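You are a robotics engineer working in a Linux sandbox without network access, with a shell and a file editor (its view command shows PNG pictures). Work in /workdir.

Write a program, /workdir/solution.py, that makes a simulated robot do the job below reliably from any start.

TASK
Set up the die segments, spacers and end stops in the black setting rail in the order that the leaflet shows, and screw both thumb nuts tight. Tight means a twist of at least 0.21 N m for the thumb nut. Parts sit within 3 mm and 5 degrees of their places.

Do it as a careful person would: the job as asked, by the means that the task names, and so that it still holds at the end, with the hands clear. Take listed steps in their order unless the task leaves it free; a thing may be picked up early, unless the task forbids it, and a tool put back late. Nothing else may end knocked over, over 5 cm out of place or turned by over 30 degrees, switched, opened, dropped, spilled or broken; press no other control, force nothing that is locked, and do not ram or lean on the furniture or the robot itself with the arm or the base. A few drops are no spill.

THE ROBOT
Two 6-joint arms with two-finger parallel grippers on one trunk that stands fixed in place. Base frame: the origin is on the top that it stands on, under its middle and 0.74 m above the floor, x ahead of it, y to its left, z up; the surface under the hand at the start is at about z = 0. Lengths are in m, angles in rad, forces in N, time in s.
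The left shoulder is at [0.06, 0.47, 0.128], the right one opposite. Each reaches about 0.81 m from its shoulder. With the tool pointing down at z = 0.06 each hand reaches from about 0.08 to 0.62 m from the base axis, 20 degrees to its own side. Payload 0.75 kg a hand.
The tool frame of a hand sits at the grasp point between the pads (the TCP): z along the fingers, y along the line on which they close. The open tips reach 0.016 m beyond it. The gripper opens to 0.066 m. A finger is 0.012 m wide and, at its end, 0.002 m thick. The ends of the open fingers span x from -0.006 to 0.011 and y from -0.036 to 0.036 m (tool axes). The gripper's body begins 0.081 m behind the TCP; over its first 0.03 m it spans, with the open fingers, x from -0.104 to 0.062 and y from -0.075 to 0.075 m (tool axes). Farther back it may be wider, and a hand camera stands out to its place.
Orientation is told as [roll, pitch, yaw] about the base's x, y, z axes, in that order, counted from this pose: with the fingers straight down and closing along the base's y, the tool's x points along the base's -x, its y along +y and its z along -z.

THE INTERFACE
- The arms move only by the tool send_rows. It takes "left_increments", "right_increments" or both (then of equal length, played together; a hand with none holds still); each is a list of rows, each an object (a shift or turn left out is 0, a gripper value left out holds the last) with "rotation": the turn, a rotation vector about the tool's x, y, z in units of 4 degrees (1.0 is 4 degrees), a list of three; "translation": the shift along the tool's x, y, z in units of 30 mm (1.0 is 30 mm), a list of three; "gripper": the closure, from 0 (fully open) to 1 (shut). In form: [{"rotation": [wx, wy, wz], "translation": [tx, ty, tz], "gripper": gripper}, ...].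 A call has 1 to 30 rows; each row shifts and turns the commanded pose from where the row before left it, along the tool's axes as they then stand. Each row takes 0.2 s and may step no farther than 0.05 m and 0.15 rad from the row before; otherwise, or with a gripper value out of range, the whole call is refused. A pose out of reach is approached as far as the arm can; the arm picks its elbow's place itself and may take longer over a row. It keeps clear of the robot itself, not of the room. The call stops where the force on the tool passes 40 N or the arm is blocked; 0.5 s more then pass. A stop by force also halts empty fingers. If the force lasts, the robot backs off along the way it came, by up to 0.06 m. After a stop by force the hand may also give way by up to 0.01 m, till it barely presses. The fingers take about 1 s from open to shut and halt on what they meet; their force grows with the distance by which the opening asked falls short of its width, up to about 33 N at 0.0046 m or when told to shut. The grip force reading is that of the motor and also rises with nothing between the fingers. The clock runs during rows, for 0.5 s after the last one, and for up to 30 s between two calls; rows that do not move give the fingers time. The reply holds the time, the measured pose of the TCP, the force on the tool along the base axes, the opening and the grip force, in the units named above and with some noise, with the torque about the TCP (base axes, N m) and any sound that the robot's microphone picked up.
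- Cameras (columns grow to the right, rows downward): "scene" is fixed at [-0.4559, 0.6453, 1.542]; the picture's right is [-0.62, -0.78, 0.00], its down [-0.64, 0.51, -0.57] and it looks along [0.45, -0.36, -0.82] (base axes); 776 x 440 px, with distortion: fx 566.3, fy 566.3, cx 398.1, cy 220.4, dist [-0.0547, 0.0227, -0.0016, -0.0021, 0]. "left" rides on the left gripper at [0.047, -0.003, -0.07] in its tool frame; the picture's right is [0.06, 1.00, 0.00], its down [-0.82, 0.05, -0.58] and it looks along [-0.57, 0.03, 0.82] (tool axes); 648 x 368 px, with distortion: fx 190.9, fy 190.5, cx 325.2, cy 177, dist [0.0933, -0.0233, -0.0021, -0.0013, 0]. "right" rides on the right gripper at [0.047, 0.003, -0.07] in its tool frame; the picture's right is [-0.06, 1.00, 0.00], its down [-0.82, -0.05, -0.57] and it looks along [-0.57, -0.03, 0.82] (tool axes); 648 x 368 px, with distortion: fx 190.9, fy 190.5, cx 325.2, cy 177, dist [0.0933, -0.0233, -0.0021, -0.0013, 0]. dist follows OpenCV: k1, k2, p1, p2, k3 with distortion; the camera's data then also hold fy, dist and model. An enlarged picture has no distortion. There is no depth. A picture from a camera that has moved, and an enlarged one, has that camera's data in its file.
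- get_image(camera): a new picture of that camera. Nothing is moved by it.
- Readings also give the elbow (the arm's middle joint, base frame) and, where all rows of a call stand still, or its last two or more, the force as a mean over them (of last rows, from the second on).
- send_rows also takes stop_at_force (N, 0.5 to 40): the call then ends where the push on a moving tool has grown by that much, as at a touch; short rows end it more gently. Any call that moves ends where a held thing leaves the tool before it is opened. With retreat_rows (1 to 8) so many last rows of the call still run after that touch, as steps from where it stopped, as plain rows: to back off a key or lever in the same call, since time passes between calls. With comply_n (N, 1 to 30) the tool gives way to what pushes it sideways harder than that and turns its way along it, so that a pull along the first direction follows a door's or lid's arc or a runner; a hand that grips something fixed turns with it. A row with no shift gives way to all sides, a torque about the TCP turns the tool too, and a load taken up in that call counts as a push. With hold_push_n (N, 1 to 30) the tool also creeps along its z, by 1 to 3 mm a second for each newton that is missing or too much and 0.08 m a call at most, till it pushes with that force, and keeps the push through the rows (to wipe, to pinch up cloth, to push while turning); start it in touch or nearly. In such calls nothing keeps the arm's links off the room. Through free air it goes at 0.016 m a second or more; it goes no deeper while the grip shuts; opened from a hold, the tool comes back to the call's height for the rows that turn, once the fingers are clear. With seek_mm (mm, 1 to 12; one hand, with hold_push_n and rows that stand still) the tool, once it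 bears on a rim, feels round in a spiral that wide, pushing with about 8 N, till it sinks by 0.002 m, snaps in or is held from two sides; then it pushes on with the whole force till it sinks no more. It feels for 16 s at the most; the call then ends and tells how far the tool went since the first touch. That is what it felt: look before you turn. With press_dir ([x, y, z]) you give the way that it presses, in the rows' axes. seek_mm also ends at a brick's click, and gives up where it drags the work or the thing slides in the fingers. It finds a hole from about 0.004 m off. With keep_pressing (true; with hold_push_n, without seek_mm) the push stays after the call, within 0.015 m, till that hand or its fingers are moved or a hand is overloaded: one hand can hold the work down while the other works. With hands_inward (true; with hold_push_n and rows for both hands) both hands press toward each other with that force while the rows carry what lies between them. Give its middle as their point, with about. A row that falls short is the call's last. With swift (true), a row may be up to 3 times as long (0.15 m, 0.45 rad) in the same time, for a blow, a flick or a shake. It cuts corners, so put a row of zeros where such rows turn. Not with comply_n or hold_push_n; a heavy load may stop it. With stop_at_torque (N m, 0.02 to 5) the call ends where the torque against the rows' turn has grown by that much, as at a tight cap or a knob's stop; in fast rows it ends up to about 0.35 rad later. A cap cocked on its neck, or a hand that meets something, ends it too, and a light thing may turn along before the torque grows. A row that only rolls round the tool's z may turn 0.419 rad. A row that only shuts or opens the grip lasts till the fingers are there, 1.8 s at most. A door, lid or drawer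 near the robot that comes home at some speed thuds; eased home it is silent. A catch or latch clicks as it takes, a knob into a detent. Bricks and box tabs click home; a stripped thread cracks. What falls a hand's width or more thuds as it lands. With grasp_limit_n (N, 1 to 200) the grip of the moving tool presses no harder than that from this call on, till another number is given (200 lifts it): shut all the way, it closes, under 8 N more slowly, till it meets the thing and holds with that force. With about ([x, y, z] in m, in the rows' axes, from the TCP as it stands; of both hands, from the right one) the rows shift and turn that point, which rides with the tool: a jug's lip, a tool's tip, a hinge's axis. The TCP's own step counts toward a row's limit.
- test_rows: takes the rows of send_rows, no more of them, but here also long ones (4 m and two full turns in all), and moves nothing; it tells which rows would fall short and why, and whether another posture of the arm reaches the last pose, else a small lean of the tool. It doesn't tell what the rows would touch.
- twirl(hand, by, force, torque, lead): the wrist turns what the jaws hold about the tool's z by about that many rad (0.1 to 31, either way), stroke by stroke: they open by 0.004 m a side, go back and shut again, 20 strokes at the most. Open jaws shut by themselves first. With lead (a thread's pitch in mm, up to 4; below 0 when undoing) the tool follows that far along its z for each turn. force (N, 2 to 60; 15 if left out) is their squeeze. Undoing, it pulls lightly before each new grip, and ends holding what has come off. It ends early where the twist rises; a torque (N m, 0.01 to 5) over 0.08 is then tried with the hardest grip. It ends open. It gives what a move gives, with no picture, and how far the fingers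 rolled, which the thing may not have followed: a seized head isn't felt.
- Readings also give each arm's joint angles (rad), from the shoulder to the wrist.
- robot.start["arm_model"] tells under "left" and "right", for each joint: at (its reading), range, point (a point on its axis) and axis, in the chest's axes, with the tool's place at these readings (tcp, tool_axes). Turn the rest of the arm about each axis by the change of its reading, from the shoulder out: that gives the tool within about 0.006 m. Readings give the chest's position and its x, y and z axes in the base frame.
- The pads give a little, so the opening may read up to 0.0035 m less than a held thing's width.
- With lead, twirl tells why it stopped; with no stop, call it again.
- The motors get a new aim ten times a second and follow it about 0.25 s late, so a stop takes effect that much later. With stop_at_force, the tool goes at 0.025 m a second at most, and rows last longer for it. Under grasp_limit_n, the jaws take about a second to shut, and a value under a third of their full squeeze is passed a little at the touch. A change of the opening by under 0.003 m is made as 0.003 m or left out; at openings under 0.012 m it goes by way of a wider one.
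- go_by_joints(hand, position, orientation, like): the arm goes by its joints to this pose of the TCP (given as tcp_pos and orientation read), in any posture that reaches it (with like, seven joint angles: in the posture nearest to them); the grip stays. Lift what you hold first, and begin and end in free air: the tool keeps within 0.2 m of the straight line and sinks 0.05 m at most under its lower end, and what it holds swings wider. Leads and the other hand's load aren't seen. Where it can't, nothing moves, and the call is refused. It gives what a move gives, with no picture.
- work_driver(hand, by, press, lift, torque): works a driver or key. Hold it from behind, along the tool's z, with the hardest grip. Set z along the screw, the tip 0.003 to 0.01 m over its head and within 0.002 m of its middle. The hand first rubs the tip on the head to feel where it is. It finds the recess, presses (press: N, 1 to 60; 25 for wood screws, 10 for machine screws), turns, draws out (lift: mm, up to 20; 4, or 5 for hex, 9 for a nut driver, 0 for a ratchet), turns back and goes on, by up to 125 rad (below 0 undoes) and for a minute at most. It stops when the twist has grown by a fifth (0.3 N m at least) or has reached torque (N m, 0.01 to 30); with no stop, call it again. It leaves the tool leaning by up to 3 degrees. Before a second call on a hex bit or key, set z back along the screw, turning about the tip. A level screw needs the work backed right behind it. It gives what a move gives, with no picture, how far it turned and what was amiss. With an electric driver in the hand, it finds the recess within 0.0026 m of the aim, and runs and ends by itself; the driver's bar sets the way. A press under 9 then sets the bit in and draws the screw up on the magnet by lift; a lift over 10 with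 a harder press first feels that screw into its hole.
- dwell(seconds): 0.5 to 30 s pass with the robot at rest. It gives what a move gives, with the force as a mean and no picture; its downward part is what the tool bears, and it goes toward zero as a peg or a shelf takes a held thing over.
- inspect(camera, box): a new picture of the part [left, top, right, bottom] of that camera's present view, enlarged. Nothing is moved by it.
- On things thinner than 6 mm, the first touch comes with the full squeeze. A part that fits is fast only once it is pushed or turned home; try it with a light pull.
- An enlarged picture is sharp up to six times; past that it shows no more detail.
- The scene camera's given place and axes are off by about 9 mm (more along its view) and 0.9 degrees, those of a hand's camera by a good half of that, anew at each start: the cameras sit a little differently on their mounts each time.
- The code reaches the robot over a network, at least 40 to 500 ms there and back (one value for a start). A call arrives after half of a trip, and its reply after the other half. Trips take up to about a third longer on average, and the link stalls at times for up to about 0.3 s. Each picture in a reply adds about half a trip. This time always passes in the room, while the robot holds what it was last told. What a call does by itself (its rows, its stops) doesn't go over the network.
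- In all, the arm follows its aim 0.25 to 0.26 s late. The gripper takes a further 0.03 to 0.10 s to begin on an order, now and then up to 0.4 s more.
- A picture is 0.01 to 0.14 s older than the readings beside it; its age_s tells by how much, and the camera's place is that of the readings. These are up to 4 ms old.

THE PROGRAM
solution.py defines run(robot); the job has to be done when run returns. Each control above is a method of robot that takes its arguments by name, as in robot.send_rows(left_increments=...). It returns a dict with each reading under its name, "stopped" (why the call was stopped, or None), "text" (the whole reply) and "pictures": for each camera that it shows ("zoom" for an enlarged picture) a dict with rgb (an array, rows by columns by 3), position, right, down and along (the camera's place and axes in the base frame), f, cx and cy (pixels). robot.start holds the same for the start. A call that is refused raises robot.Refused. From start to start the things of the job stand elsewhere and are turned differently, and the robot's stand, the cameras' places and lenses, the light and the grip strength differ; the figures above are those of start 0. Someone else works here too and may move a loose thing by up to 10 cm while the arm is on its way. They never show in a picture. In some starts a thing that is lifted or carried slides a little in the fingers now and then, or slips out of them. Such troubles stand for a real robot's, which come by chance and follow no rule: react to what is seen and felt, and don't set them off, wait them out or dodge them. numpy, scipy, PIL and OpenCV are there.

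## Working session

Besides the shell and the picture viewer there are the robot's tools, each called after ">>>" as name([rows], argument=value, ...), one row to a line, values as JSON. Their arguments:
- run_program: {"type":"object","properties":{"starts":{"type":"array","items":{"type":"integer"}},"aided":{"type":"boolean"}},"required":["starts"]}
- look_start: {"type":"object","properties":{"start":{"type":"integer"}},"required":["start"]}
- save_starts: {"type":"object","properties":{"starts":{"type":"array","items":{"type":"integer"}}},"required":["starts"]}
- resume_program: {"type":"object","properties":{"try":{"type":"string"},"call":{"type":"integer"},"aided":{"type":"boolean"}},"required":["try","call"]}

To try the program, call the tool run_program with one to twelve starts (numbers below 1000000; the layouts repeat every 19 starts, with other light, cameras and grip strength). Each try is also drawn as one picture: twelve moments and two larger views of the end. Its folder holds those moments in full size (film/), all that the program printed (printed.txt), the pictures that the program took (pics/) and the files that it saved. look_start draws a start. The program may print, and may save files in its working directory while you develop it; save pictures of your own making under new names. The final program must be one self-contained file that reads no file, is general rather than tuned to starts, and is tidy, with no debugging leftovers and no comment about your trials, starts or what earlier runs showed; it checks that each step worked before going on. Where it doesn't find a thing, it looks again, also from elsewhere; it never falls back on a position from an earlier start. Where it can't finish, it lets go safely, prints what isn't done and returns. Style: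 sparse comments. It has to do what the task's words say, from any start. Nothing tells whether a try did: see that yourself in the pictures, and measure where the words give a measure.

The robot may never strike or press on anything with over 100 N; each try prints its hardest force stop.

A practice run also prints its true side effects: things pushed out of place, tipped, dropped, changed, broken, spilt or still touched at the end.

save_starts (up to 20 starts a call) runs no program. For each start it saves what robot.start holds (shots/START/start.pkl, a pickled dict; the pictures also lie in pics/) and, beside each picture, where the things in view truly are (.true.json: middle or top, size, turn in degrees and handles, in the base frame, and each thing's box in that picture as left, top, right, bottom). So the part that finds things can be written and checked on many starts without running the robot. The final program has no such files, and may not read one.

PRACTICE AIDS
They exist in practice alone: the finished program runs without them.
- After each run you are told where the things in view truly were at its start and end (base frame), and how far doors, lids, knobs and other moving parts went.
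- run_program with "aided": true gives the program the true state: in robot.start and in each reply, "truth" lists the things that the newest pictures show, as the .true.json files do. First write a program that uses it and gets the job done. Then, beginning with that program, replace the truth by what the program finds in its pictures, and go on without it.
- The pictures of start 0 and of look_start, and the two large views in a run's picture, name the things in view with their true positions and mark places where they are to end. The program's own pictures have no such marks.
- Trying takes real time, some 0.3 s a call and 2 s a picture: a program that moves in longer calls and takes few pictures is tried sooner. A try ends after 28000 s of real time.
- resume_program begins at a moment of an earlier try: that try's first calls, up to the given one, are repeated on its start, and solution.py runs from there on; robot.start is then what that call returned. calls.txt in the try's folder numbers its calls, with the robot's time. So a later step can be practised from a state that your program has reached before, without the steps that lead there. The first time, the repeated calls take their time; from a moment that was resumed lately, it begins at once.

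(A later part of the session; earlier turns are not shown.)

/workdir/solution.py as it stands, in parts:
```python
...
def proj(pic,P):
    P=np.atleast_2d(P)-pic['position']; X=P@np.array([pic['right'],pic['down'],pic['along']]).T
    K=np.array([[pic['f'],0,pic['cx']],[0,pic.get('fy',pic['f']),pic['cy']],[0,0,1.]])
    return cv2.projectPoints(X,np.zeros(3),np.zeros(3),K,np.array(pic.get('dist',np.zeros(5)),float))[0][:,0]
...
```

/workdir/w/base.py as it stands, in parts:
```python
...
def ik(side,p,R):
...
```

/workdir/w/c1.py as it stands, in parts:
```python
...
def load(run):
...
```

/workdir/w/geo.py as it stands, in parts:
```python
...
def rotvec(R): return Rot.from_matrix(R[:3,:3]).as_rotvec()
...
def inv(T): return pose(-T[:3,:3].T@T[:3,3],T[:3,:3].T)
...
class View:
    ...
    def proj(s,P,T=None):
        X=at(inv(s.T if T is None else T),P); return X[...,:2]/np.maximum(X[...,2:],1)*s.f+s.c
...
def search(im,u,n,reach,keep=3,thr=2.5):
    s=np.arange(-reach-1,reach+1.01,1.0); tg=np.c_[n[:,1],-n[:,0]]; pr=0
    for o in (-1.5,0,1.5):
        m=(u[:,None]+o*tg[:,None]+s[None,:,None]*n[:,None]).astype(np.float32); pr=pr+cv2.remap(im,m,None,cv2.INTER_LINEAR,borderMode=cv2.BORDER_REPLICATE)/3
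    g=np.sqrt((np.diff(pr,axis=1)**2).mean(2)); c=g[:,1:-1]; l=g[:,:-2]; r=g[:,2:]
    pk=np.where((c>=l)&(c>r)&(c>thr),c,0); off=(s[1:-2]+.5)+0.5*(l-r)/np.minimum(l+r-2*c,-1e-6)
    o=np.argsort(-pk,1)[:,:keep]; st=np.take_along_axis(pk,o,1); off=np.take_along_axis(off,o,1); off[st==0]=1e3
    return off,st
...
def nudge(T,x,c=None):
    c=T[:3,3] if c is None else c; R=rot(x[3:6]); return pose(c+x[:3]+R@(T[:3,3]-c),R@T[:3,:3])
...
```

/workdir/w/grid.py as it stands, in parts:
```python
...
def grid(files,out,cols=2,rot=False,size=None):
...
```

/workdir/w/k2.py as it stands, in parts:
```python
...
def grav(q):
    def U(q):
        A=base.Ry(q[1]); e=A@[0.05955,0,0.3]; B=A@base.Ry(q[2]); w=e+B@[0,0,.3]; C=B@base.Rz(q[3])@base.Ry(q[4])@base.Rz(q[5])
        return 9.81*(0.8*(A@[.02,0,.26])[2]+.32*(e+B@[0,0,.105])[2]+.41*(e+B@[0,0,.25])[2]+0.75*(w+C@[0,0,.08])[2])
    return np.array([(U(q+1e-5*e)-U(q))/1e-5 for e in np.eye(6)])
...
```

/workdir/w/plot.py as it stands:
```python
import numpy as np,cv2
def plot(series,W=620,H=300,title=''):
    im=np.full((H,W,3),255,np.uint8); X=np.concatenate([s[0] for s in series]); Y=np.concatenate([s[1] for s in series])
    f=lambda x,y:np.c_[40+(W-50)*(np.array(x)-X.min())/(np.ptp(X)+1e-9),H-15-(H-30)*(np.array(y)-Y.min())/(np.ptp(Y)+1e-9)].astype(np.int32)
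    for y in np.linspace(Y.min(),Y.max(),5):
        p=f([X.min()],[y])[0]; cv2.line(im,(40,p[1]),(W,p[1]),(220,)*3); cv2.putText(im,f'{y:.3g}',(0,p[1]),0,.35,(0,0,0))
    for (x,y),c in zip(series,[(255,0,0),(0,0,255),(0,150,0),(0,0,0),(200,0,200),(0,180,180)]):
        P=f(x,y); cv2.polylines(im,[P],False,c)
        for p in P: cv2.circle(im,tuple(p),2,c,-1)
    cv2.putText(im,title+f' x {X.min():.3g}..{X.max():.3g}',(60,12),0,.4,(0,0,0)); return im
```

```bash
cd /workdir; cat > w/f4.py <<'E'
import sys,pickle; sys.path.insert(0,'w')
from geo import *; from grid import grid
from scipy.optimize import least_squares
np.set_printoptions(precision=2,suppress=True,linewidth=170)
log,J=pickle.load(open('runs/006_start9/log.pkl','rb'))
data=pickle.load(open('w/kin.pkl','rb')); X0={}
for s in ('left','right'):
    X=np.mean([inv(d['tcp'])@d['T0'] for r in ('005_start2','005_start3') for d in data[r,s]],0); X[:3,:3]=Rot.from_matrix(X[:3,:3]).as_matrix(); X0[s]=X; print(s,X[:3,3],np.round(X[:3,:3].T,4).tolist())
V=[(s,w*1000,View(p)) for s,w,p in log if w>0.005]
F={g:np.array([[14,g*25,-25],[6,g*1,16],[6,0,16],[-6,0,16],[-14,g*1,-30.]]) for g in (1,-1)}
v=[v for s,w,v in V if s=='left'][1]; v.T=X0['left'].copy()
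def bp(u,ax,val):
    d=v.T[:3,:3]@np.r_[(np.array(u)-v.c)/v.f,1]; return v.T[:3,3]+d*(val-v.T[ax,3])/d[ax]
P=np.array([[6,-33,16],[-6,-33,16],[6,33,16],[-6,33,16]]); U=np.array([[153,73],[160,127],[553,93],[537,143]])
x=least_squares(lambda x:np.r_[(v.proj(P,nudge(X0['left'],x))-U).ravel(),x[3:]*200],np.zeros(6)); print(x.x,x.fun); v.T=nudge(X0['left'],x.x)
F[-1][0]=bp((0,107),0,12)+[0,33,0]; F[-1][4]=bp((71,371),1,-34)+[0,33,0]; F[1][0]=bp((647,115),0,10)-[0,33,0]; F[1][4]=bp((640,371),1,34)-[0,33,0]
X={'left':v.T.copy(),'right':X0['right'].copy()}
v=[v for s,w,v in V if s=='right'][1]; m=cv2.GaussianBlur(v.rgb[:,:,0],(0,0),1)<70
n,lab=cv2.connectedComponents(cv2.morphologyEx(m.astype(np.uint8),cv2.MORPH_OPEN,np.ones((5,5))))
U=[]
for sl in (slice(0,324),slice(324,580)):
    mm=np.zeros_like(m); mm[:,sl]=lab[:,sl]>0; ys,xs=np.nonzero(mm); U.append([xs[0],ys[0]])
print(U); x=least_squares(lambda x:np.r_[(v.proj(P[[0,2]],nudge(X0['right'],x))-U).ravel(),x[3:]*200],np.zeros(6)); X['right']=nudge(X0['right'],x.x)
def pts(x,s,w):
    out=[]
    for k,g in enumerate((1,-1)):
        Q=F[g]+x[12+15*k:27+15*k].reshape(5,3)+[0,g*w/2,0]
        for a,b in ((1,0),(2,3),(3,4)):
            t=np.linspace(.08,.92,20)[:,None]; out.append(np.c_[Q[a]+t*(Q[b]-Q[a]),0*t+Q[b]-Q[a]])
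    return np.concatenate(out),nudge(X[s],x[:6] if s=='left' else x[6:12])
x=np.zeros(42)
for reach in (14,8,4,2,2):
    obs=[]
    for s,w,v in V[1::2]:
        Q,T=pts(x,s,w); u=v.proj(Q[:,:3],T); tg=v.proj(Q[:,:3]+.001*Q[:,3:],T)-u; tg/=np.linalg.norm(tg,axis=1)[:,None]; n=np.c_[-tg[:,1],tg[:,0]]
        off,st=search(v.im,u,n,reach,1,12); ok=(st[:,0]>0)&(u>3).all(1)&(u<[644,368]).all(1); obs.append((s,w,v,u,n,off[:,0],ok))
    def res(x):
        o=[]
        for s,w,v,u,n,off,ok in obs: Q,T=pts(x,s,w); o.append((((v.proj(Q[:,:3],T)-u)*n).sum(1)-off)[ok])
        A=F[1]+x[12:27].reshape(5,3); B=F[-1]+x[27:].reshape(5,3)
        return np.r_[np.concatenate(o),x[12:]*.02,(A[3,1]+B[3,1])*10,(A[3,2]+B[3,2]-32)*10,(A[3,0]+B[3,0]+12)*10,(A[1]-A[2]-[0,1,0]),(B[1]-B[2]+[0,1,0]),rotvec(pts(x,'left',0)[1]@inv(X0['left']))*50,rotvec(pts(x,'right',0)[1]@inv(X0['right']))*50]
    r=least_squares(res,x,loss='soft_l1',f_scale=.5); x=r.x; print(len(r.fun),np.median(abs(r.fun)))
print(F[1]+x[12:27].reshape(5,3)); print(F[-1]+x[27:].reshape(5,3))
for s in X: T=pts(x,s,0)[1]; print(s,T[:3,3]-X0[s][:3,3],np.degrees(rotvec(T@inv(X0[s]))))
ims=[]
for s,w,v in V[1::2]:
    im=(255*(v.rgb[:,:,::-1]/255.)**.6).astype(np.uint8).copy(); Q,T=pts(x,s,w)
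    for p in v.proj(Q[:,:3],T): cv2.circle(im,tuple(np.round(p).astype(int)),1,(255,0,255),-1)
    ims.append(im)
grid(ims,'w/g.png',3,size=(486,279))
E
python3 w/f4.py
```

```text
left [ 47.21  -2.33 -69.48] [[0.0601, 0.9982, -0.0005], [-0.8165, 0.0489, -0.5753], [-0.5743, 0.035, 0.8179]]
right [ 47.41   2.7  -70.3 ] [[-0.0595, 0.9982, 0.0002], [-0.8164, -0.0486, -0.5754], [-0.5744, -0.0344, 0.8179]]
[-4.02 -5.19  1.12 -0.   -0.01  0.01] [ 0.2  -5.34  1.81  5.29  0.9  -5.46 -3.03  6.36 -0.31 -1.55  1.27]
[[np.int64(0), np.int64(0)], [np.int64(569), np.int64(96)]]
474 0.17477417648546467
410 0.15790741902945882
305 0.07798550077047306
270 0.08072517115437716
235 0.08411914625526462
[[ 10.     6.01  -0.69]
 [  4.27   3.03   4.63]
 [  4.27   2.03   4.63]
 [ -7.62   0.34   9.08]
 [-16.52   2.65 -18.6 ]]
[[  7.28 -11.92  -5.87]
 [  6.35  -2.3   22.89]
 [  6.36  -0.43  22.74]
 [ -4.38  -0.34  22.92]
 [  9.37  -3.35 -32.22]]
left [-3.58 -6.73  8.34] [-0.78 -0.13  0.23]
right [-11.83   7.33  27.65] [1.56 0.14 0.27]
```

View /workdir/w/g.png

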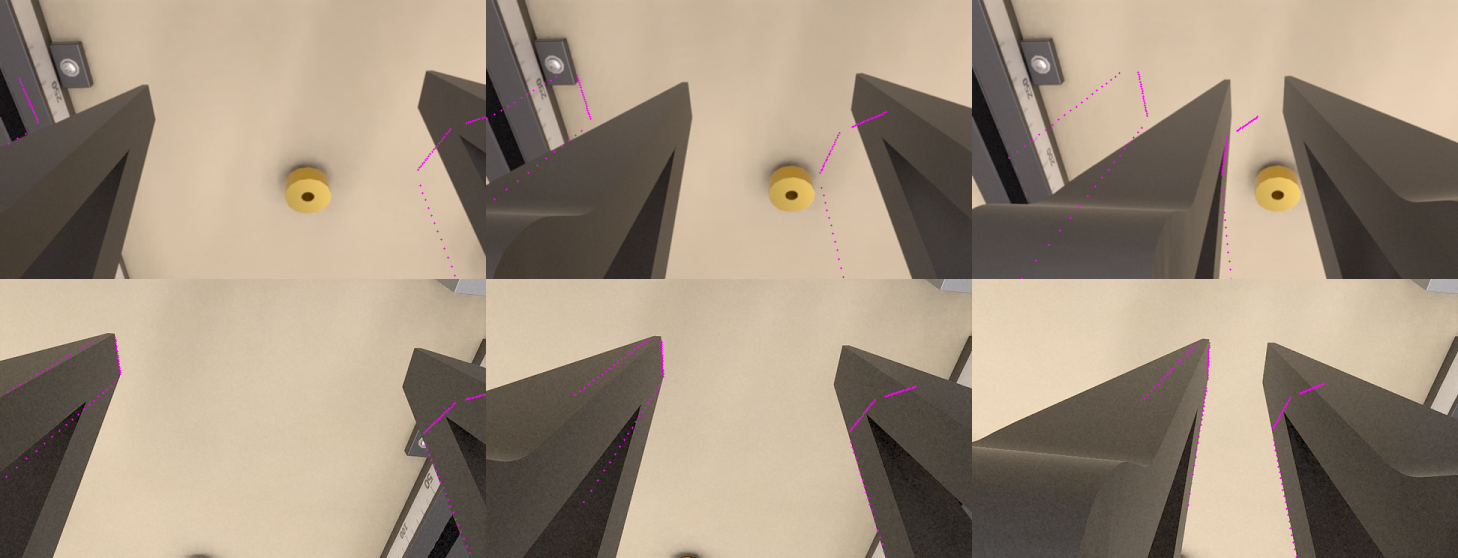

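```bash
cd /workdir; python3 - <<'E'
s=open('w/f4.py').read()
a=s.index("F={g:"); b=s.index("for reach in")
s=s[:a]+'''
X=X0; F=np.array([[14,25,-25],[5,1,16],[5,0,16],[-5,0,16],[-14,1,-25.]])
def fin(x,g,w): return (F+x[12:].reshape(5,3)+[0,w/2,0])*[1,g,1]
def pts(x,s,w):
    out=[]
    for g in (1,-1):
        Q=fin(x,g,w)
        for a,b in ((1,0),(2,3),(3,4)):
            t=np.linspace(.08,.92,20)[:,None]; out.append(np.c_[Q[a]+t*(Q[b]-Q[a]),0*t+Q[b]-Q[a]])
    return np.concatenate(out),nudge(X[s],x[:6] if s=='left' else x[6:12])
U=np.array([[147,85,155,120,114,278,0,153,426,71,418,107,485,255,485,92],[202,82,206,118,178,278,0,186,370,73,365,110,420,278,485,120],[258,80,259,116,254,278,70,205,313,76,311,112,354,278,485,145],
[115,55,120,95,53,278,0,81,415,70,402,107,480,278,485,87],[174,57,177,98,128,278,0,112,357,66,348,105,402,278,485,112],[238,60,237,101,212,278,0,163,296,64,290,104,325,278,485,150]]).reshape(6,2,4,2)*4/3
def prior(x):
    A=fin(x,1,0); return np.r_[x[12:]*.02,(A[2,2]+A[3,2]-32)*10,(A[2,0]+A[3,0])*10,(A[1]-A[2])[[0,2]]*10,rotvec(pts(x,'left',0)[1]@inv(X0['left']))*50,rotvec(pts(x,'right',0)[1]@inv(X0['right']))*50]
def r0(x):
    o=[]
    for (s,w,v),uu in zip(V[1::2],U):
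        for g,u in zip((-1,1),uu):
            p=v.proj(fin(x,g,w),pts(x,s,w)[1]); o+=list((p[2:4]-u[:2]).ravel())
            for a,b,c in ((3,4,2),(1,0,3)): d=p[b]-p[a]; e=u[c]-p[a]; o.append((d[0]*e[1]-d[1]*e[0])/np.linalg.norm(d))
    return np.r_[o,prior(x)]
r=least_squares(r0,np.zeros(27)); x=r.x; print(np.abs(r.fun).max())
'''+s[b:]
a=s.index("        A=F[1]+x[12:27]"); b=s.index("    r=least_squares(res")
s=s[:a]+"        return np.r_[np.concatenate(o),prior(x)]\n"+s[b:]
s=s.replace("print(F[1]+x[12:27].reshape(5,3)); print(F[-1]+x[27:].reshape(5,3))","print(fin(x,1,0))").replace("(14,8,4,2,2)","(6,4,2,2)")
open('w/f4.py','w').write(s)
E
python3 w/f4.py
```

```text
left [ 47.21  -2.33 -69.48] [[0.0601, 0.9982, -0.0005], [-0.8165, 0.0489, -0.5753], [-0.5743, 0.035, 0.8179]]
right [ 47.41   2.7  -70.3 ] [[-0.0595, 0.9982, 0.0002], [-0.8164, -0.0486, -0.5754], [-0.5744, -0.0344, 0.8179]]
7.048840608332126
641 0.11605396662597656
598 0.130498611314912
489 0.12508549777906314
519 0.13432001315394132
[[  3.36  -1.95  23.71]
 [  4.93   1.34  16.05]
 [  4.93  -0.13  16.05]
 [ -4.93  -0.2   15.95]
 [-25.67   5.88 -62.02]]
left [-5.28 -5.5   1.59] [-0.39 -0.02  0.37]
right [ 1.6  -9.85 -2.61] [ 0.28  0.02 -0.18]
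```

View /workdir/w/g.png

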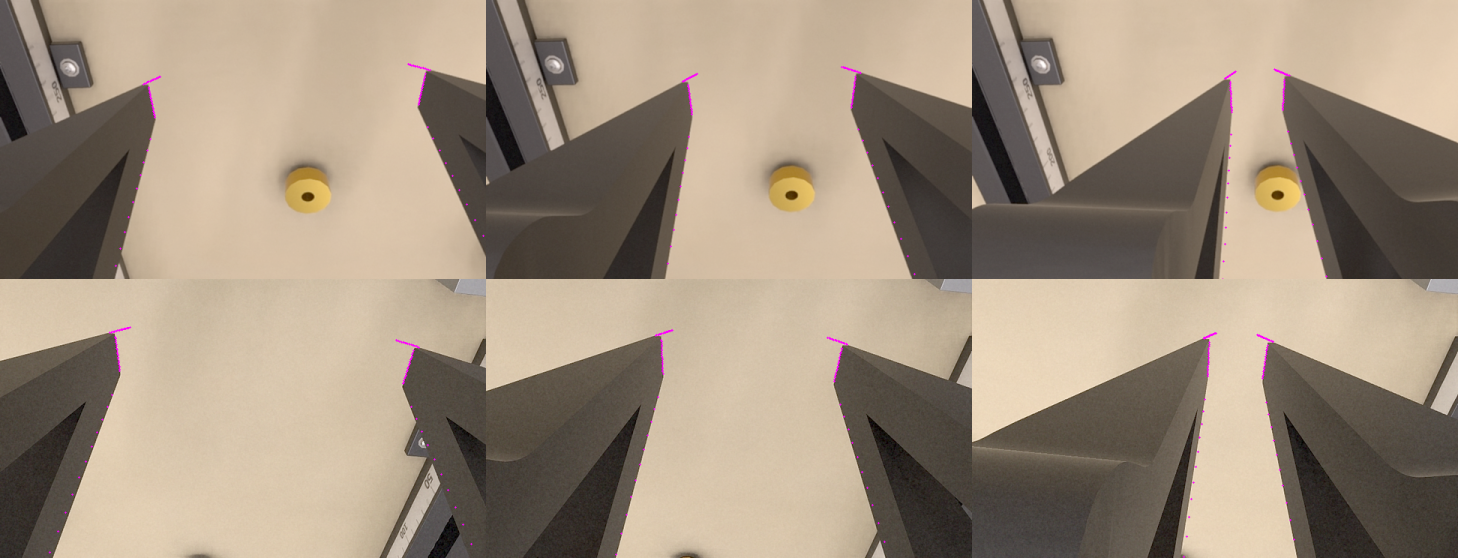

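```bash
cd /workdir; sed -i 's/F=np.array(\[\[14,25,-25\]/F=np.array([[13.3,19,-25]/; s/return np.r_\[x\[12:\]\*.02,/return np.r_[x[12:]*.02,(A[[0,4],2]+25)*10,/' w/f4.py; python3 w/f4.py | tail -8
cat > w/k3.py <<'E'
import sys,pickle; sys.path.insert(0,'w')
from k2 import *; from plot import *; from grid import grid
ims=[]
for j in (1,2,4,3):
    ims.append(plot([(np.array([grav(d['q'])[j] for d in L]),np.array([(d['qc']-base.ik(s,d['tcp'][:3,3]/1000,d['tcp'][:3,:3]))[j]*1000 if base.ik(s,d['tcp'][:3,3]/1000,d['tcp'][:3,:3]) is not None else 0 for d in L])) for (r,s),L in data.items()],title=str(j),H=240))
d=pickle.load(open('shots/14/start.pkl','rb')); a=d['pictures']['scene']['rgb'][:160,420:620,::-1]
d=pickle.load(open('shots/3/start.pkl','rb')); b=d['pictures']['scene']['rgb'][:160,270:470,::-1]
d=pickle.load(open('shots/13/start.pkl','rb')); c=d['pictures']['scene']['rgb'][280:,400:600,::-1]
d=pickle.load(open('shots/1/start.pkl','rb')); e=d['pictures']['scene']['rgb'][:160,320:520,::-1]
for k in (np.hstack([a,b]),np.hstack([e,c])): ims.append(cv2.resize((255*(k/255.)**.6).astype(np.uint8),(600,240),interpolation=cv2.INTER_CUBIC))
grid(ims,'w/g.png',2)
E
sed -i 's/P=f(x,y); cv2.polylines(im,\[P\],False,c)/P=f(x,y)/' w/plot.py; python3 w/k3.py
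```

```text
664 0.19355617582262036
[[ 13.    19.94 -25.  ]
 [  4.96   1.26  16.04]
 [  4.96  -0.12  16.04]
 [ -4.96  -0.19  15.96]
 [-20.05   4.05 -25.  ]]
left [-5.49 -5.69  1.45] [-0.47  0.14  0.31]
right [ 1.81 -9.83 -2.47] [ 0.29 -0.15 -0.2 ]
```

View /workdir/w/g.png

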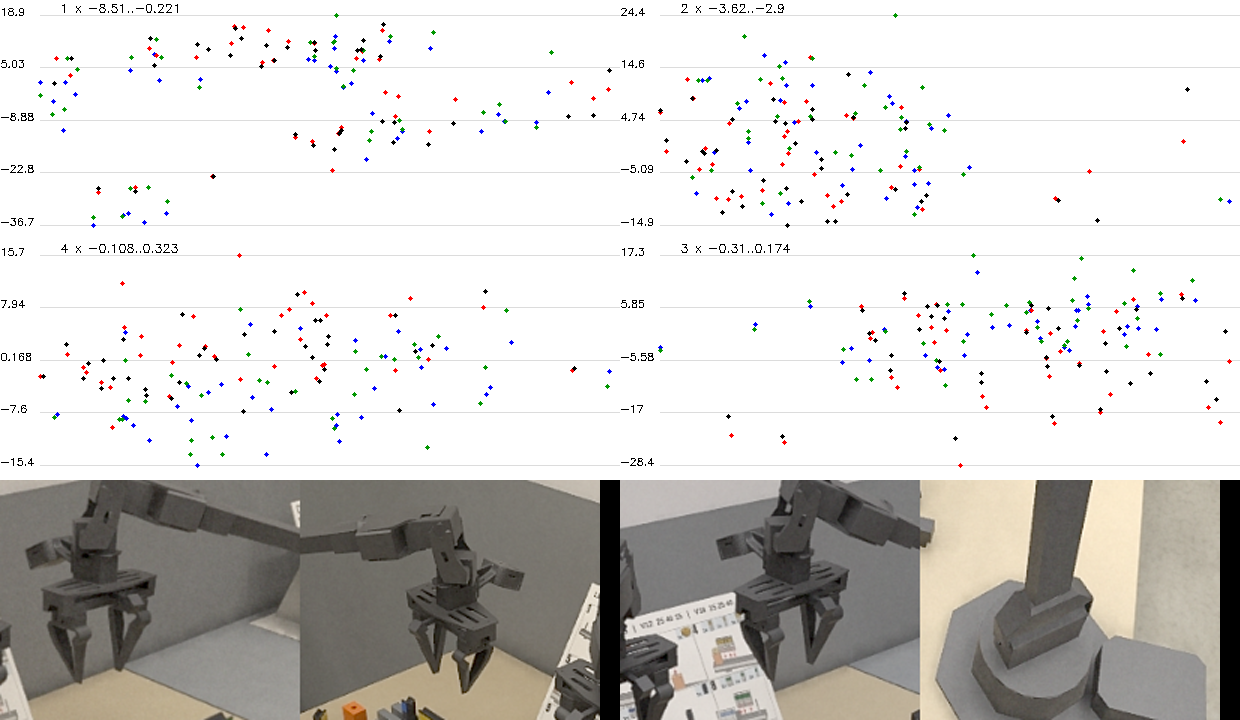

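```bash
cd /workdir; mkdir -p w/src; cat > w/src/a_geom.py <<'E'
"""Sets up die segments, spacers and end stops in the setting rail and tightens the thumb nuts.

Each arm calibrates itself against the rail. The parts are found by fitting their shapes to the
hand cameras' pictures, and are regripped on the table where one grip cannot bring them home.
Lengths are in mm. The world frame is the rail's: x along it from left to right, y away from
the robot, z up from the table.
"""
import itertools
from functools import cached_property, lru_cache

import cv2
import numpy as np
from scipy import ndimage, sparse
from scipy.optimize import least_squares
from scipy.spatial import ConvexHull
from scipy.spatial.transform import Rotation

EX, EY, EZ = np.eye(3)
DEG = np.pi / 180


class Failed(Exception):
    """A step did not work out."""


# ---------------------------------------------------------------- geometry

def norm(v):
    return np.linalg.norm(v, axis=-1)


def unit(v):
    return v / (norm(v)[..., None] + 1e-12)


def rot(vector):
    return cv2.Rodrigues(np.array(vector, float))[0]


def rotvec(T):
    return Rotation.from_matrix(T[..., :3, :3]).as_rotvec()


def turn(x=0.0, y=0.0, z=0.0):
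    return rot(z * EZ) @ rot(y * EY) @ rot(x * EX)


def pose(p=(0, 0, 0), R=np.eye(3)):
    T = np.eye(4)
    T[:3, :3], T[:3, 3] = R, p
    return T


def inv(T):
    return pose(-T[:3, 3] @ T[:3, :3], T[:3, :3].T)


def at(T, points):
    return np.asarray(points) @ T[:3, :3].T + T[:3, 3]


def nudge(T, step, pivot):
    """T shifted by step[:3] and turned by step[3:] about the pivot."""
    R = rot(step[3:])
    return pose(pivot + step[:3] + R @ (T[:3, 3] - pivot), R @ T[:3, :3])


def apart(A, B):
    return np.r_[A[:3, 3] - B[:3, 3], rotvec(A @ inv(B))]


def lattice(*axes):
    return np.stack(np.meshgrid(*axes, indexing="ij"), -1).reshape(-1, len(axes))


def spread(low, high, step):
    return np.linspace(low, high, max(2, int(round((high - low) / step)) + 1))


def sphere(count):
    z = 1 - (2 * np.arange(count) + 1) / count
    angle = np.arange(count) * np.pi * (3 - np.sqrt(5))
    return np.c_[np.sqrt(1 - z * z)[:, None] * np.c_[np.cos(angle), np.sin(angle)], z]


E
cat > w/src/b_shapes.py <<'E'
# ---------------------------------------------------------------- shapes

def mirrored(half):
    return half + [(-y, z) for y, z in half[::-1] if y]


def circle(radius, z, count=16, x=0.0, y=0.0):
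    angles = (np.arange(count) + 0.5) * 2 * np.pi / count
    return [(x + radius * np.cos(a), y + radius * np.sin(a), z) for a in angles]


class Shape:
    """Convex solids for hiding and collisions, edges for fitting, and paint for telling apart."""

    def __init__(self, name, colour="dark"):
        self.name, self.colour = name, colour
        self.band = None
        self.solids, self.corners, self.edges, self.cylinders = [], [], [], []

    def hull(self, points):
        points = np.array(points, float)
        self.solids.append(np.unique(ConvexHull(points).equations.round(5), axis=0))
        self.corners.append(points)
        return self

    def bar(self, profile, x0, x1):
        return self.hull([(x, y, z) for x in (x0, x1) for y, z in profile])

    def box(self, xs, ys, zs):
        return self.hull(lattice(xs, ys, zs))

    def loop(self, points):
        self.edges += zip(points, points[1:] + points[:1])

    def outline(self, profile, x0, x1):
        self.edges += [((x0, y, z), (x1, y, z)) for y, z in profile]
        for x in (x0, x1):
            self.loop([(x, y, z) for y, z in profile])

    @cached_property
    def bounds(self):
        corners = np.concatenate(self.corners)
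        return np.array([corners.min(0), corners.max(0)])

    @cached_property
    def middle(self):
        return self.bounds.mean(0)

    @cached_property
    def radius(self):
        return norm(np.concatenate(self.corners) - self.middle).max()

    @cached_property
    def lines(self):
        return np.array(self.edges, float)

    @cached_property
    def skin(self):
        """Points on the surface, some 4 mm apart, and their normals."""
        grid = lattice(*(spread(a + 1.5, b - 1.5, 4) for a, b in self.bounds.T))
        points, normals = [], []
        for planes in self.solids:
            for plane in planes:
                height = grid @ plane[:3] + plane[3]
                on = (grid - height[:, None] * plane[:3])[np.abs(height + 0.1) < 2]
                on = on[(on @ planes[:, :3].T + planes[:, 3]).max(1) < 0.01]
                on = on[self.distance(on + 0.3 * plane[:3]) > 0.1]
                points += list(on)
                normals += [plane[:3]] * len(on)
        return np.array(points), np.array(normals)

    @cached_property
    def cloud(self):
        return np.concatenate([self.skin[0][::3], self.lines[:, 0], self.lines.mean(1)])

    def lines_from(self, eye):
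        flanks = []
        for x, y, z0, z1, radius in self.cylinders:
            towards = np.arctan2(eye[1] - y, eye[0] - x)
            half = np.arccos(radius / max(radius, np.hypot(eye[0] - x, eye[1] - y)))
            flanks += [[(x + radius * np.cos(a), y + radius * np.sin(a), z) for z in (z0, z1)]
                       for a in (towards - half, towards + half)]
        return np.concatenate([self.lines, flanks]) if flanks else self.lines

    def distance(self, points):
        return np.min([(planes[:, :3] @ points.T + planes[:, 3:]).max(0) for planes in self.solids], 0)

    def hides(self, eye, points, margin=-0.15):
        rays = points - eye
        share = np.clip(rays @ (self.middle - eye) / (rays * rays).sum(1), 0, 1)
        near = norm(eye + share[:, None] * rays - self.middle) < self.radius + 2 * abs(margin)
        hidden = np.zeros(len(points), bool)
        rays = rays[near].T
        for planes in self.solids if near.any() else ():
            slope = planes[:, :3] @ rays + 1e-9
            cut = (margin - planes[:, 3] - planes[:, :3] @ eye)[:, None] / slope
            enter = np.where(slope < 0, cut, 0).max(0, initial=0)
            hidden[near] |= enter < np.where(slope > 0, cut, 1).min(0, initial=1)
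        return hidden


class Body:
    def __init__(self, shape, T=np.eye(4), margin=-0.15):
        self.shape, self.T, self.margin = shape, T, margin

    @property
    def middle(self):
        return at(self.T, self.shape.middle)

    def hides(self, eye, points):
        back = inv(self.T)
        return self.shape.hides(at(back, eye), at(back, points), self.margin)

    def distance(self, points):
        return self.shape.distance(at(inv(self.T), points))


TANG = [(5.5, 0), (6.2, 0.7)]
RAIL_TOP, STUD_X, STUD_TOP = 28.0, 159.8, 92.0


def make_die(colour, length):
    side, vee = {"yellow": (8, 4), "blue": (10, 6), "green": (12, 8)}[colour]
    side, end, root = side - 0.1, length / 2, 61 - 1.036 * vee
    die = Shape(f"{colour} {length} mm die segment")
    die.band = colour
    shoulder = [(12.9, 15), (12.9, 22.8), (side, 26)]
    die.outline(mirrored(TANG + [(6.2, 15)] + shoulder + [(side, 61), (vee, 61), (0, root)]), -end, end)
    die.bar(mirrored(TANG + [(6.2, 20)]), -end, end).bar(mirrored(shoulder), -end, end)
    for s in (1, -1):
        die.bar([(-s, 20), (s * side, 20), (s * side, 61), (s * vee, 61), (-s, root - 1.036)], -end, end)
        die.loop([(x * (end - 0.8), s * side, z) for x, z in ((-1, 41.2), (1, 41.2), (1, 58), (-1, 58))])
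    return die


def make_block(name, colour, length, tang, height):
    block, end = Shape(name, colour), length / 2
    block.outline(mirrored(TANG + [(6.2, tang), (12.9, tang), (12.9, height)]), -end, end)
    block.bar(mirrored(TANG + [(6.2, 20)]), -end, end)
    return block.box((-end, end), (-12.9, 12.9), (tang, height))


def make_stop():
    stop = make_block("end stop", "orange", 36, 8, 53.9)
    stop.loop(circle(4.8, 53.9))
    return stop


def make_nut():
    nut = Shape("thumb nut", "yellow")
    for radius, z, count in ((14.85, 18, 24), (14.85, 6, 24), (4.3, 18, 12)):
        nut.loop(circle(radius, z, count))
    nut.cylinders.append((0, 0, 6, 18, 14.85))
    return nut.hull(circle(14.85, 6) + circle(14.85, 18)).hull(circle(9, 0, 8) + circle(9, 7, 8))


def add_channel(shape, x0, x1, middle):
    wall = [(24, 0), (24, 27.9), (7.9, 27.9), (6.8, 26.8)]
    shape.outline([(middle + y, z) for y, z in mirrored(wall + [(6.8, 10)])], x0, x1)
    shape.box((x0, x1), (middle - 24, middle + 24), (0, 10))
    for s in (1, -1):
        shape.bar([(middle + s * y, z) for y, z in wall + [(6.8, 0)]], x0, x1)


def make_rail():
    rail = Shape("rail")
    add_channel(rail, -190, 190, 0)
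    rail.edges += [((-190, -24, z), (190, -24, z)) for z in (8, 24.6)]
    rail.edges.append(((-182, -24, 28), (-182, -9, 28)))
    for x, s in itertools.product((-120, 120), (1, -1)):
        lug = [(s * 24, 0), (s * 41.8, 0), (s * 41.8, 5.8), (s * 24, 5.8)]
        rail.bar(lug, x - 13.7, x + 13.7).outline(lug, x - 13.7, x + 13.7)
    for x in (-STUD_X, STUD_X):
        rail.cylinders.append((x, 0, 30, STUD_TOP - 2, 3.95))
        rail.hull(circle(3.9, 0, 8, x) + circle(3.9, STUD_TOP - 1, 8, x))
        rail.loop(circle(3.15, STUD_TOP, 12, x))
    return rail


def add_rack(shape, x0, x1):
    floor = mirrored([(18.5, 0), (18.5, 5.8)])
    shape.bar(floor, x0, x1).outline(floor, x0, x1)
    for middle in (-42.5, 42.5):
        add_channel(shape, x0, x1, middle)
    return shape


@lru_cache(maxsize=None)
def make_fingers(opening):
    """The tool frame's origin lies between the fingers, 16 mm behind the middle of their tips."""
    fingers = Shape("fingers")
    tip = [(5, -0.15, 16), (-5, -0.15, 16), (5, 1.3, 16), (-5, 1.3, 16)]
    root = [(13, 4, -25), (-20, 4, -25), (13, 20, -25), (-20, 20, -25)]
    heel = [(20, 7.5, -60), (-30, 7.5, -60), (20, 34, -40), (-25, 34, -40)]
    for s in (1, -1):
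        p = (np.array(tip + root + heel) + opening / 2 * EY) * (1, s, 1)
        fingers.hull(p[:8]).hull(p[4:])
        fingers.edges += [(p[0], p[1]), (p[1], p[5]), (p[2], p[6])]
    return fingers


COLOURS = ("yellow", "blue", "green")
DIES = {(colour, length): make_die(colour, length) for colour in COLOURS for length in (15, 25, 40, 60)}
SPACER, STOP, NUT = make_block("spacer", "dark", 20, 15, 42.8), make_stop(), make_nut()
RAIL = Body(make_rail())
RACKS = [Body(add_rack(Shape("rack"), x, x + 250)) for x in (-470, 220)]
FIXTURE = add_rack(add_rack(make_rail(), -470, -220), 220, 470)


E
cat > w/src/c_vision.py <<'E'
# ---------------------------------------------------------------- pictures and edge fitting

class View:
    """An undistorted picture, its camera's pose T and the robot's own bodies in its way."""

    def __init__(self, picture):
        self.rgb, self.f = picture["rgb"], picture["f"]
        self.centre = np.array([picture["cx"], picture["cy"]]) - 0.5
        self.size = np.array(self.rgb.shape[1::-1])
        self.valid = None
        if "dist" in picture:
            old, new = (np.array([[self.f, 0, self.centre[0]], [0, fy, self.centre[1]], [0, 0, 1]])
                        for fy in (picture["fy"], self.f))
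            source = cv2.initUndistortRectifyMap(old, np.array(picture["dist"]), None, new,
                                                 self.rgb.shape[1::-1], cv2.CV_32FC2)[0]
            self.rgb = cv2.remap(self.rgb, source, None, cv2.INTER_CUBIC, borderMode=cv2.BORDER_REPLICATE)
            self.valid = ((source > 2) & (source < self.size - 3)).all(2)
        axes = np.array([picture["right"], picture["down"], picture["along"]]).T
        self.read = pose(1000 * np.array(picture["position"]), Rotation.from_matrix(axes).as_matrix())
        self.T, self.q, self.table, self.screens = self.read, None, None, []

    @property
    def eye(self):
        return self.T[:3, 3]

    def project(self, points):
        local = (points - self.eye) @ self.T[:3, :3]
        return local[..., :2] / np.maximum(local[..., 2:], 1) * self.f + self.centre

    def sees(self, points, bodies=()):
        uv = self.project(points)
        seen = ((uv > 3) & (uv < self.size - 4)).all(1) & (norm(uv - self.centre) < 1.6 * self.f)
        if self.valid is not None:
            seen[seen] = self.valid[tuple(uv[seen, ::-1].astype(int).T)]
        for body in (*self.screens, *bodies):
            seen[seen] = ~body.hides(self.eye, points[seen])
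        return seen

    def tones(self, blur=0.7):
        return cv2.GaussianBlur(cv2.LUT(self.rgb, TONE_CURVE), (0, 0), blur)

    def table_colour(self):
        pixels = self.rgb[::4, ::4].reshape(-1, 3).astype(np.float32)
        r, g, b = pixels.T
        wood = (r > 70) & (g < r) & (g > 0.72 * r) & (b < 0.9 * g) & (b > 0.55 * g)
        return np.median(pixels[wood], 0) if wood.mean() > 0.08 else None


TONE_CURVE = 16 * np.sqrt(np.arange(256, dtype=np.float32) + 4)


def pick(image, uv):
    return cv2.remap(image, uv.astype(np.float32), None, cv2.INTER_LINEAR, borderMode=cv2.BORDER_REPLICATE)


def points_along(lines, counts):
    line = np.repeat(np.arange(len(lines)), counts)
    share = (np.arange(counts.sum()) - np.repeat(np.cumsum(counts) - counts, counts) + 0.5) / counts[line]
    ways = lines[line, 1] - lines[line, 0]
    return lines[line, 0] + share[:, None] * ways, unit(ways)


def edge_points(view, body, others, spacing):
    """Visible points on the body's edges, their pixels and the edges' normals in the picture."""
    lines = at(body.T, body.shape.lines_from(at(inv(body.T), view.eye)))
    lengths = norm(lines[:, 1] - lines[:, 0]) * view.f / norm(lines.mean(1) - view.eye)
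    points, ways = points_along(lines, np.minimum(lengths / spacing + 0.8, 250).astype(int))
    seen = view.sees(points, [body, *others])
    points, uv = points[seen], view.project(points[seen])
    tangents = unit(view.project(points + 0.1 * ways[seen]) - uv)
    return points, uv, tangents[:, ::-1] * (-1, 1)


def edges_across(tones, uv, normals, reach):
    """Offsets and strengths of the four strongest edges on each normal."""
    steps = np.arange(-reach - 1, reach + 2)
    line = uv[:, None] + steps[:, None] * normals[:, None]
    profile = sum(pick(tones, line + side * normals[:, None, ::-1] * (1, -1)) for side in (-1.5, 0, 1.5)) / 3
    slope = np.sqrt((np.diff(profile, axis=1) ** 2).mean(2))
    before, here, after = slope[:, :-2], slope[:, 1:-1], slope[:, 2:]
    strength = np.where((here >= before) & (here > after) & (here > 2.5), here, 0)
    offset = steps[1:-2] + 0.5 + 0.5 * (before - after) / np.minimum(before + after - 2 * here, -1e-6)
    best = np.argsort(-strength, 1)[:, :4]
    strength, offset = np.take_along_axis(strength, best, 1), np.take_along_axis(offset, best, 1)
    return np.where(strength > 0.15 * strength[:, :1], offset, 1e3), strength


class Fit(Body):
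    """A shape's pose refined on the edges in some views.

    slack holds the pose's expected error (three shifts and three turns about the pivot, along
    the given axes), reaches the shrinking search widths in mm."""

    def __init__(self, shape, T, views, others, slack, reaches, pivot=None, axes=np.eye(3)):
        super().__init__(shape, T)
        pivot = self.middle if pivot is None else pivot
        anchor = at(inv(T), pivot)
        frame = np.kron(np.eye(2), axes)
        prior = frame @ np.diag(np.array(slack, float) ** -2) @ frame.T
        tones = [view.tones() for view in views]
        self.count, self.support, self.information = 0, 0.0, np.zeros((6, 6))
        for reach in reaches:
            found = [self._search(view, tone, others, reach) for view, tone in zip(views, tones)]
            found = [entry for entry in found if entry]
            for softness in np.geomspace(0.6, 0.25, 4) if found else ():
                centre = at(self.T, anchor)
                rows, misses, weights, hits = map(np.concatenate, zip(*(
                    self._linearise(centre, softness, *entry) for entry in found)))
                self.information = rows.T @ (rows * weights[:, None])
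                pull = rows.T @ (weights * misses) + prior @ np.r_[centre - pivot, rotvec(self.T @ inv(T))]
                self.T = nudge(self.T, -np.linalg.solve(self.information + prior, pull), centre)
                self.count, self.support = len(hits), hits.mean()

    def _search(self, view, tones, others, reach):
        points, uv, normals = edge_points(view, self, others, 5 if view.valid is not None else 8)
        if len(points) < 4:
            return None
        width = int(np.clip(np.ceil(reach * view.f / np.median(norm(points - view.eye))), 2, 40))
        return view, at(inv(self.T), points), uv, normals, width, *edges_across(tones, uv, normals, width)

    def _linearise(self, centre, softness, view, local, uv, normals, width, offsets, strengths):
        points = at(self.T, local)
        misses = ((view.project(points) - uv) * normals).sum(1)[:, None] - offsets
        nearest = np.arange(len(uv)), np.abs(misses).argmin(1)
        misses, strengths = misses[nearest], strengths[nearest]
        seen = (points - view.eye) @ view.T[:3, :3]
        slopes = np.c_[normals, -(normals * seen[:, :2]).sum(1) / seen[:, 2]] * view.f / seen[:, 2:]
        slopes = slopes @ view.T[:3, :3].T
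        scale = max(softness * width, 0.5)
        weights = np.minimum(strengths / 12, 1) / (1 + (misses / scale) ** 2) ** 2 / (2 * scale) ** 2
        hits = (np.abs(misses) < np.maximum(0.7, 0.3 * view.f / seen[:, 2])) * np.clip(strengths / 6, 0, 1)
        return np.c_[slopes, np.cross(points - centre, slopes)], misses, weights, hits


def best_poses(body, moves, views, blur, count=1):
    """The body's poses after those of the rigid moves that lay its edges best on the views'."""
    score = np.zeros(len(moves))
    for view in views:
        points, _, normals = edge_points(view, body, (), 12)
        if len(points) < 4:
            continue
        tones = view.tones(blur)
        gx, gy = cv2.Sobel(tones, -1, 1, 0) / 8, cv2.Sobel(tones, -1, 0, 1) / 8
        field = np.dstack([(gx * gx - gy * gy).mean(2), (2 * gx * gy).mean(2)])
        field /= (gx * gx + gy * gy).mean(2)[..., None] + 30 / blur ** 2
        wanted = np.c_[normals[:, 0] ** 2 - normals[:, 1] ** 2, 2 * normals.prod(1)]
        for i in range(0, len(moves), 500):
            some = moves[i:i + 500]
            moved = points @ some[:, :3, :3].transpose(0, 2, 1) + some[:, None, :3, 3]
            score[i:i + 500] += (pick(field, view.project(moved)) * wanted).sum((1, 2))
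    return [moves[i] @ body.T for i in np.argsort(-score)[:count]]


def paints(rgb, table):
    """Masks of the pixels' paints, judged against the table's colour."""
    r, g, b = np.moveaxis((rgb.astype(np.float32) + 2) / table * np.float32([1, 0.86, 0.66]), -1, 0)
    top = np.maximum(np.maximum(r, g), b)
    masks = {
        "table": (r > 0.5) & (abs(g / r - 0.86) < 0.07) & (abs(b / r - 0.65) < 0.11),
        "yellow": (r > 0.25) & (g > 0.58 * r) & (g < 1.02 * r) & (b < 0.58 * g),
        "orange": (r > 0.3) & (g <= 0.58 * r) & (b < 0.5 * r),
        "green": (g > 0.12) & (g > 1.1 * r) & (g > 1.25 * b),
        "blue": (b > 0.15) & (b > 1.35 * r) & (b > 1.3 * g),
    }
    masks["dark"] = (top < 0.45) & ~np.any([masks[name] for name in (*COLOURS, "orange")], 0)
    return masks


def fixture_guesses(view):
    """Likely poses of the rail, from matching its and the racks' footprint in a plan view."""
    cell = 5.0
    xs, ys = np.arange(-100, 800, cell), np.arange(-800, 800, cell)
    plan = lattice(xs, ys, [20.0])
    pixels = lattice(np.arange(view.size[1]), np.arange(view.size[0]))[:, ::-1]
    rays = at(view.T, 300 * np.c_[(pixels - view.centre) / view.f, np.ones(len(pixels))])
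    clutter = np.where(paints(view.rgb, view.table)["table"], -1, 1) * view.sees(rays).reshape(view.size[::-1])
    templates = []
    for yaw in np.arange(-120, -59, 3) * DEG:
        x, y, _ = np.abs(lattice(np.arange(-64, 65), np.arange(-100, 101), [0]) * cell @ turn(z=yaw)).T
        gap = np.minimum(np.maximum(x - 190, y - 26), np.maximum(abs(x - 345) - 125, y - 68))
        weight = ((gap < 0) * 2.0 - (gap < 30)) * np.where(x < 230, 2, 1)
        templates.append((yaw, weight.reshape(129, 201).astype(np.float32)))
    guesses = []
    for tilt in lattice(*[np.arange(-6, 7, 3) * DEG] * 2, [0]):
        error = nudge(np.eye(4), np.r_[0, 0, 0, tilt], view.eye)
        top = pick(clutter.astype(np.float32), view.project(at(error, plan)).reshape(len(xs), len(ys), 2))
        matches = []
        for yaw, template in templates:
            _, score, _, (j, i) = cv2.minMaxLoc(cv2.matchTemplate(top, template, cv2.TM_CCORR))
            matches.append((score, error @ pose((xs[i + 64], ys[j + 100], 0), turn(z=yaw))))
        guesses.append(max(matches, key=lambda match: match[0]))
    return [T for _, T in sorted(guesses, key=lambda guess: -guess[0])[:6]]


def fit_fixture(view, T, wobble):
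    """Fits rail and racks in a view whose direction may be off by the wobble."""
    turns = lattice(*[spread(-wobble, wobble, 0.012)] * 3)
    moves = np.array([nudge(np.eye(4), np.r_[0, 0, 0, w], view.eye) for w in turns])
    T = best_poses(Body(FIXTURE, T), moves, [view], 1.5)[0]
    return Fit(FIXTURE, T, [view], (), [15] * 3 + [0.1] * 3, (10, 7, 4, 2, 1), view.eye)


E
cat > w/src/e_arm.py <<'E'
# ---------------------------------------------------------------- the arms

UPPER_ARM, FOREARM, HAND = np.array([59.55, 0, 300]), 300.0, 199.7
DOWN = np.diag([-1.0, 1, -1])
JOINT_LOW = np.array([-2.6, -1.6, 0.1, -2.6, 0.3, -2.9])
JOINT_HIGH = np.array([2.6, 1.18, 2.95, 2.6, 2.12, 2.9])
FULL_OPENING = 66.0
UPPER_LINK = Shape("upper arm").box((-30, 30), (-45, 45), (0, 300)).box((-30, 90), (-45, 45), (260, 335))
LOWER_LINK = Shape("forearm").box((-30, 30), (-40, 40), (0, 320))
PALM = Shape("palm").box((-40, 40), (-78, 78), (-125, -60)).box((-108, 35), (-35, 35), (-220, -100))


def chain(q):
    """Frames of the upper arm, forearm and flange, from the shoulder."""
    upper = pose(R=rot(q[0] * EZ) @ rot(q[1] * EY))
    lower = upper @ pose(UPPER_ARM, rot(q[2] * EY))
    wrist = lower @ pose(FOREARM * EZ, rot(q[3] * EZ) @ rot(q[4] * EY) @ rot(q[5] * EZ))
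    return upper, lower, wrist @ pose(HAND * EZ)


def unchain(T):
    """Joint angles for a flange pose; out of reach, the elbow comes out straight."""
    wrist = T[:3, 3] - HAND * T[:3, 2]
    upper, span = norm(UPPER_ARM), norm(wrist)
    heading, lean = np.arctan2(wrist[1], wrist[0]), np.arctan2(norm(wrist[:2]), wrist[2])
    back, ahead = np.arccos(np.clip([(upper ** 2 + span ** 2 - FOREARM ** 2) / (2 * upper * span),
                                     (FOREARM ** 2 + span ** 2 - upper ** 2) / (2 * FOREARM * span)], -1, 1))
    shoulder = lean - back - np.arctan2(UPPER_ARM[0], UPPER_ARM[2])
    M = (rot(heading * EZ) @ rot((lean + ahead) * EY)).T @ T[:3, :3]
    return np.array([heading, shoulder, lean + ahead - shoulder, np.arctan2(M[1, 2], M[0, 2]),
                     np.arccos(np.clip(M[2, 2], -1, 1)), np.arctan2(M[2, 1], -M[2, 0])])


class Calibration:
    """Where an arm truly is: base pose, joint offsets, wrist sag, camera mount and fingers."""

    SLACK = np.r_[[40] * 3, 0.007, 0.007, 0.1, 0.01, 0.007, 0.007, 0.05, 0.05, 0.02,
                  [6] * 3, [0.01] * 3, 0.002, 0.002, [0.5] * 3]

    def __init__(self, base, mount):
        self.base0, self.mount0 = base, mount
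        self.camera_in_tool = mount
        self.sightings = []
        self._adopt(np.zeros(len(self.SLACK)))

    def _adopt(self, x):
        self.x = x
        self.base = nudge(self.base0, x[:6], self.base0[:3, 3])
        self.mount = nudge(self.mount0, x[12:18], self.mount0[:3, 3])

    def rebase(self, base):
        self.base0 = base
        self._adopt(self.x)

    def _bend(self, q):
        slope = q[1] + q[2]
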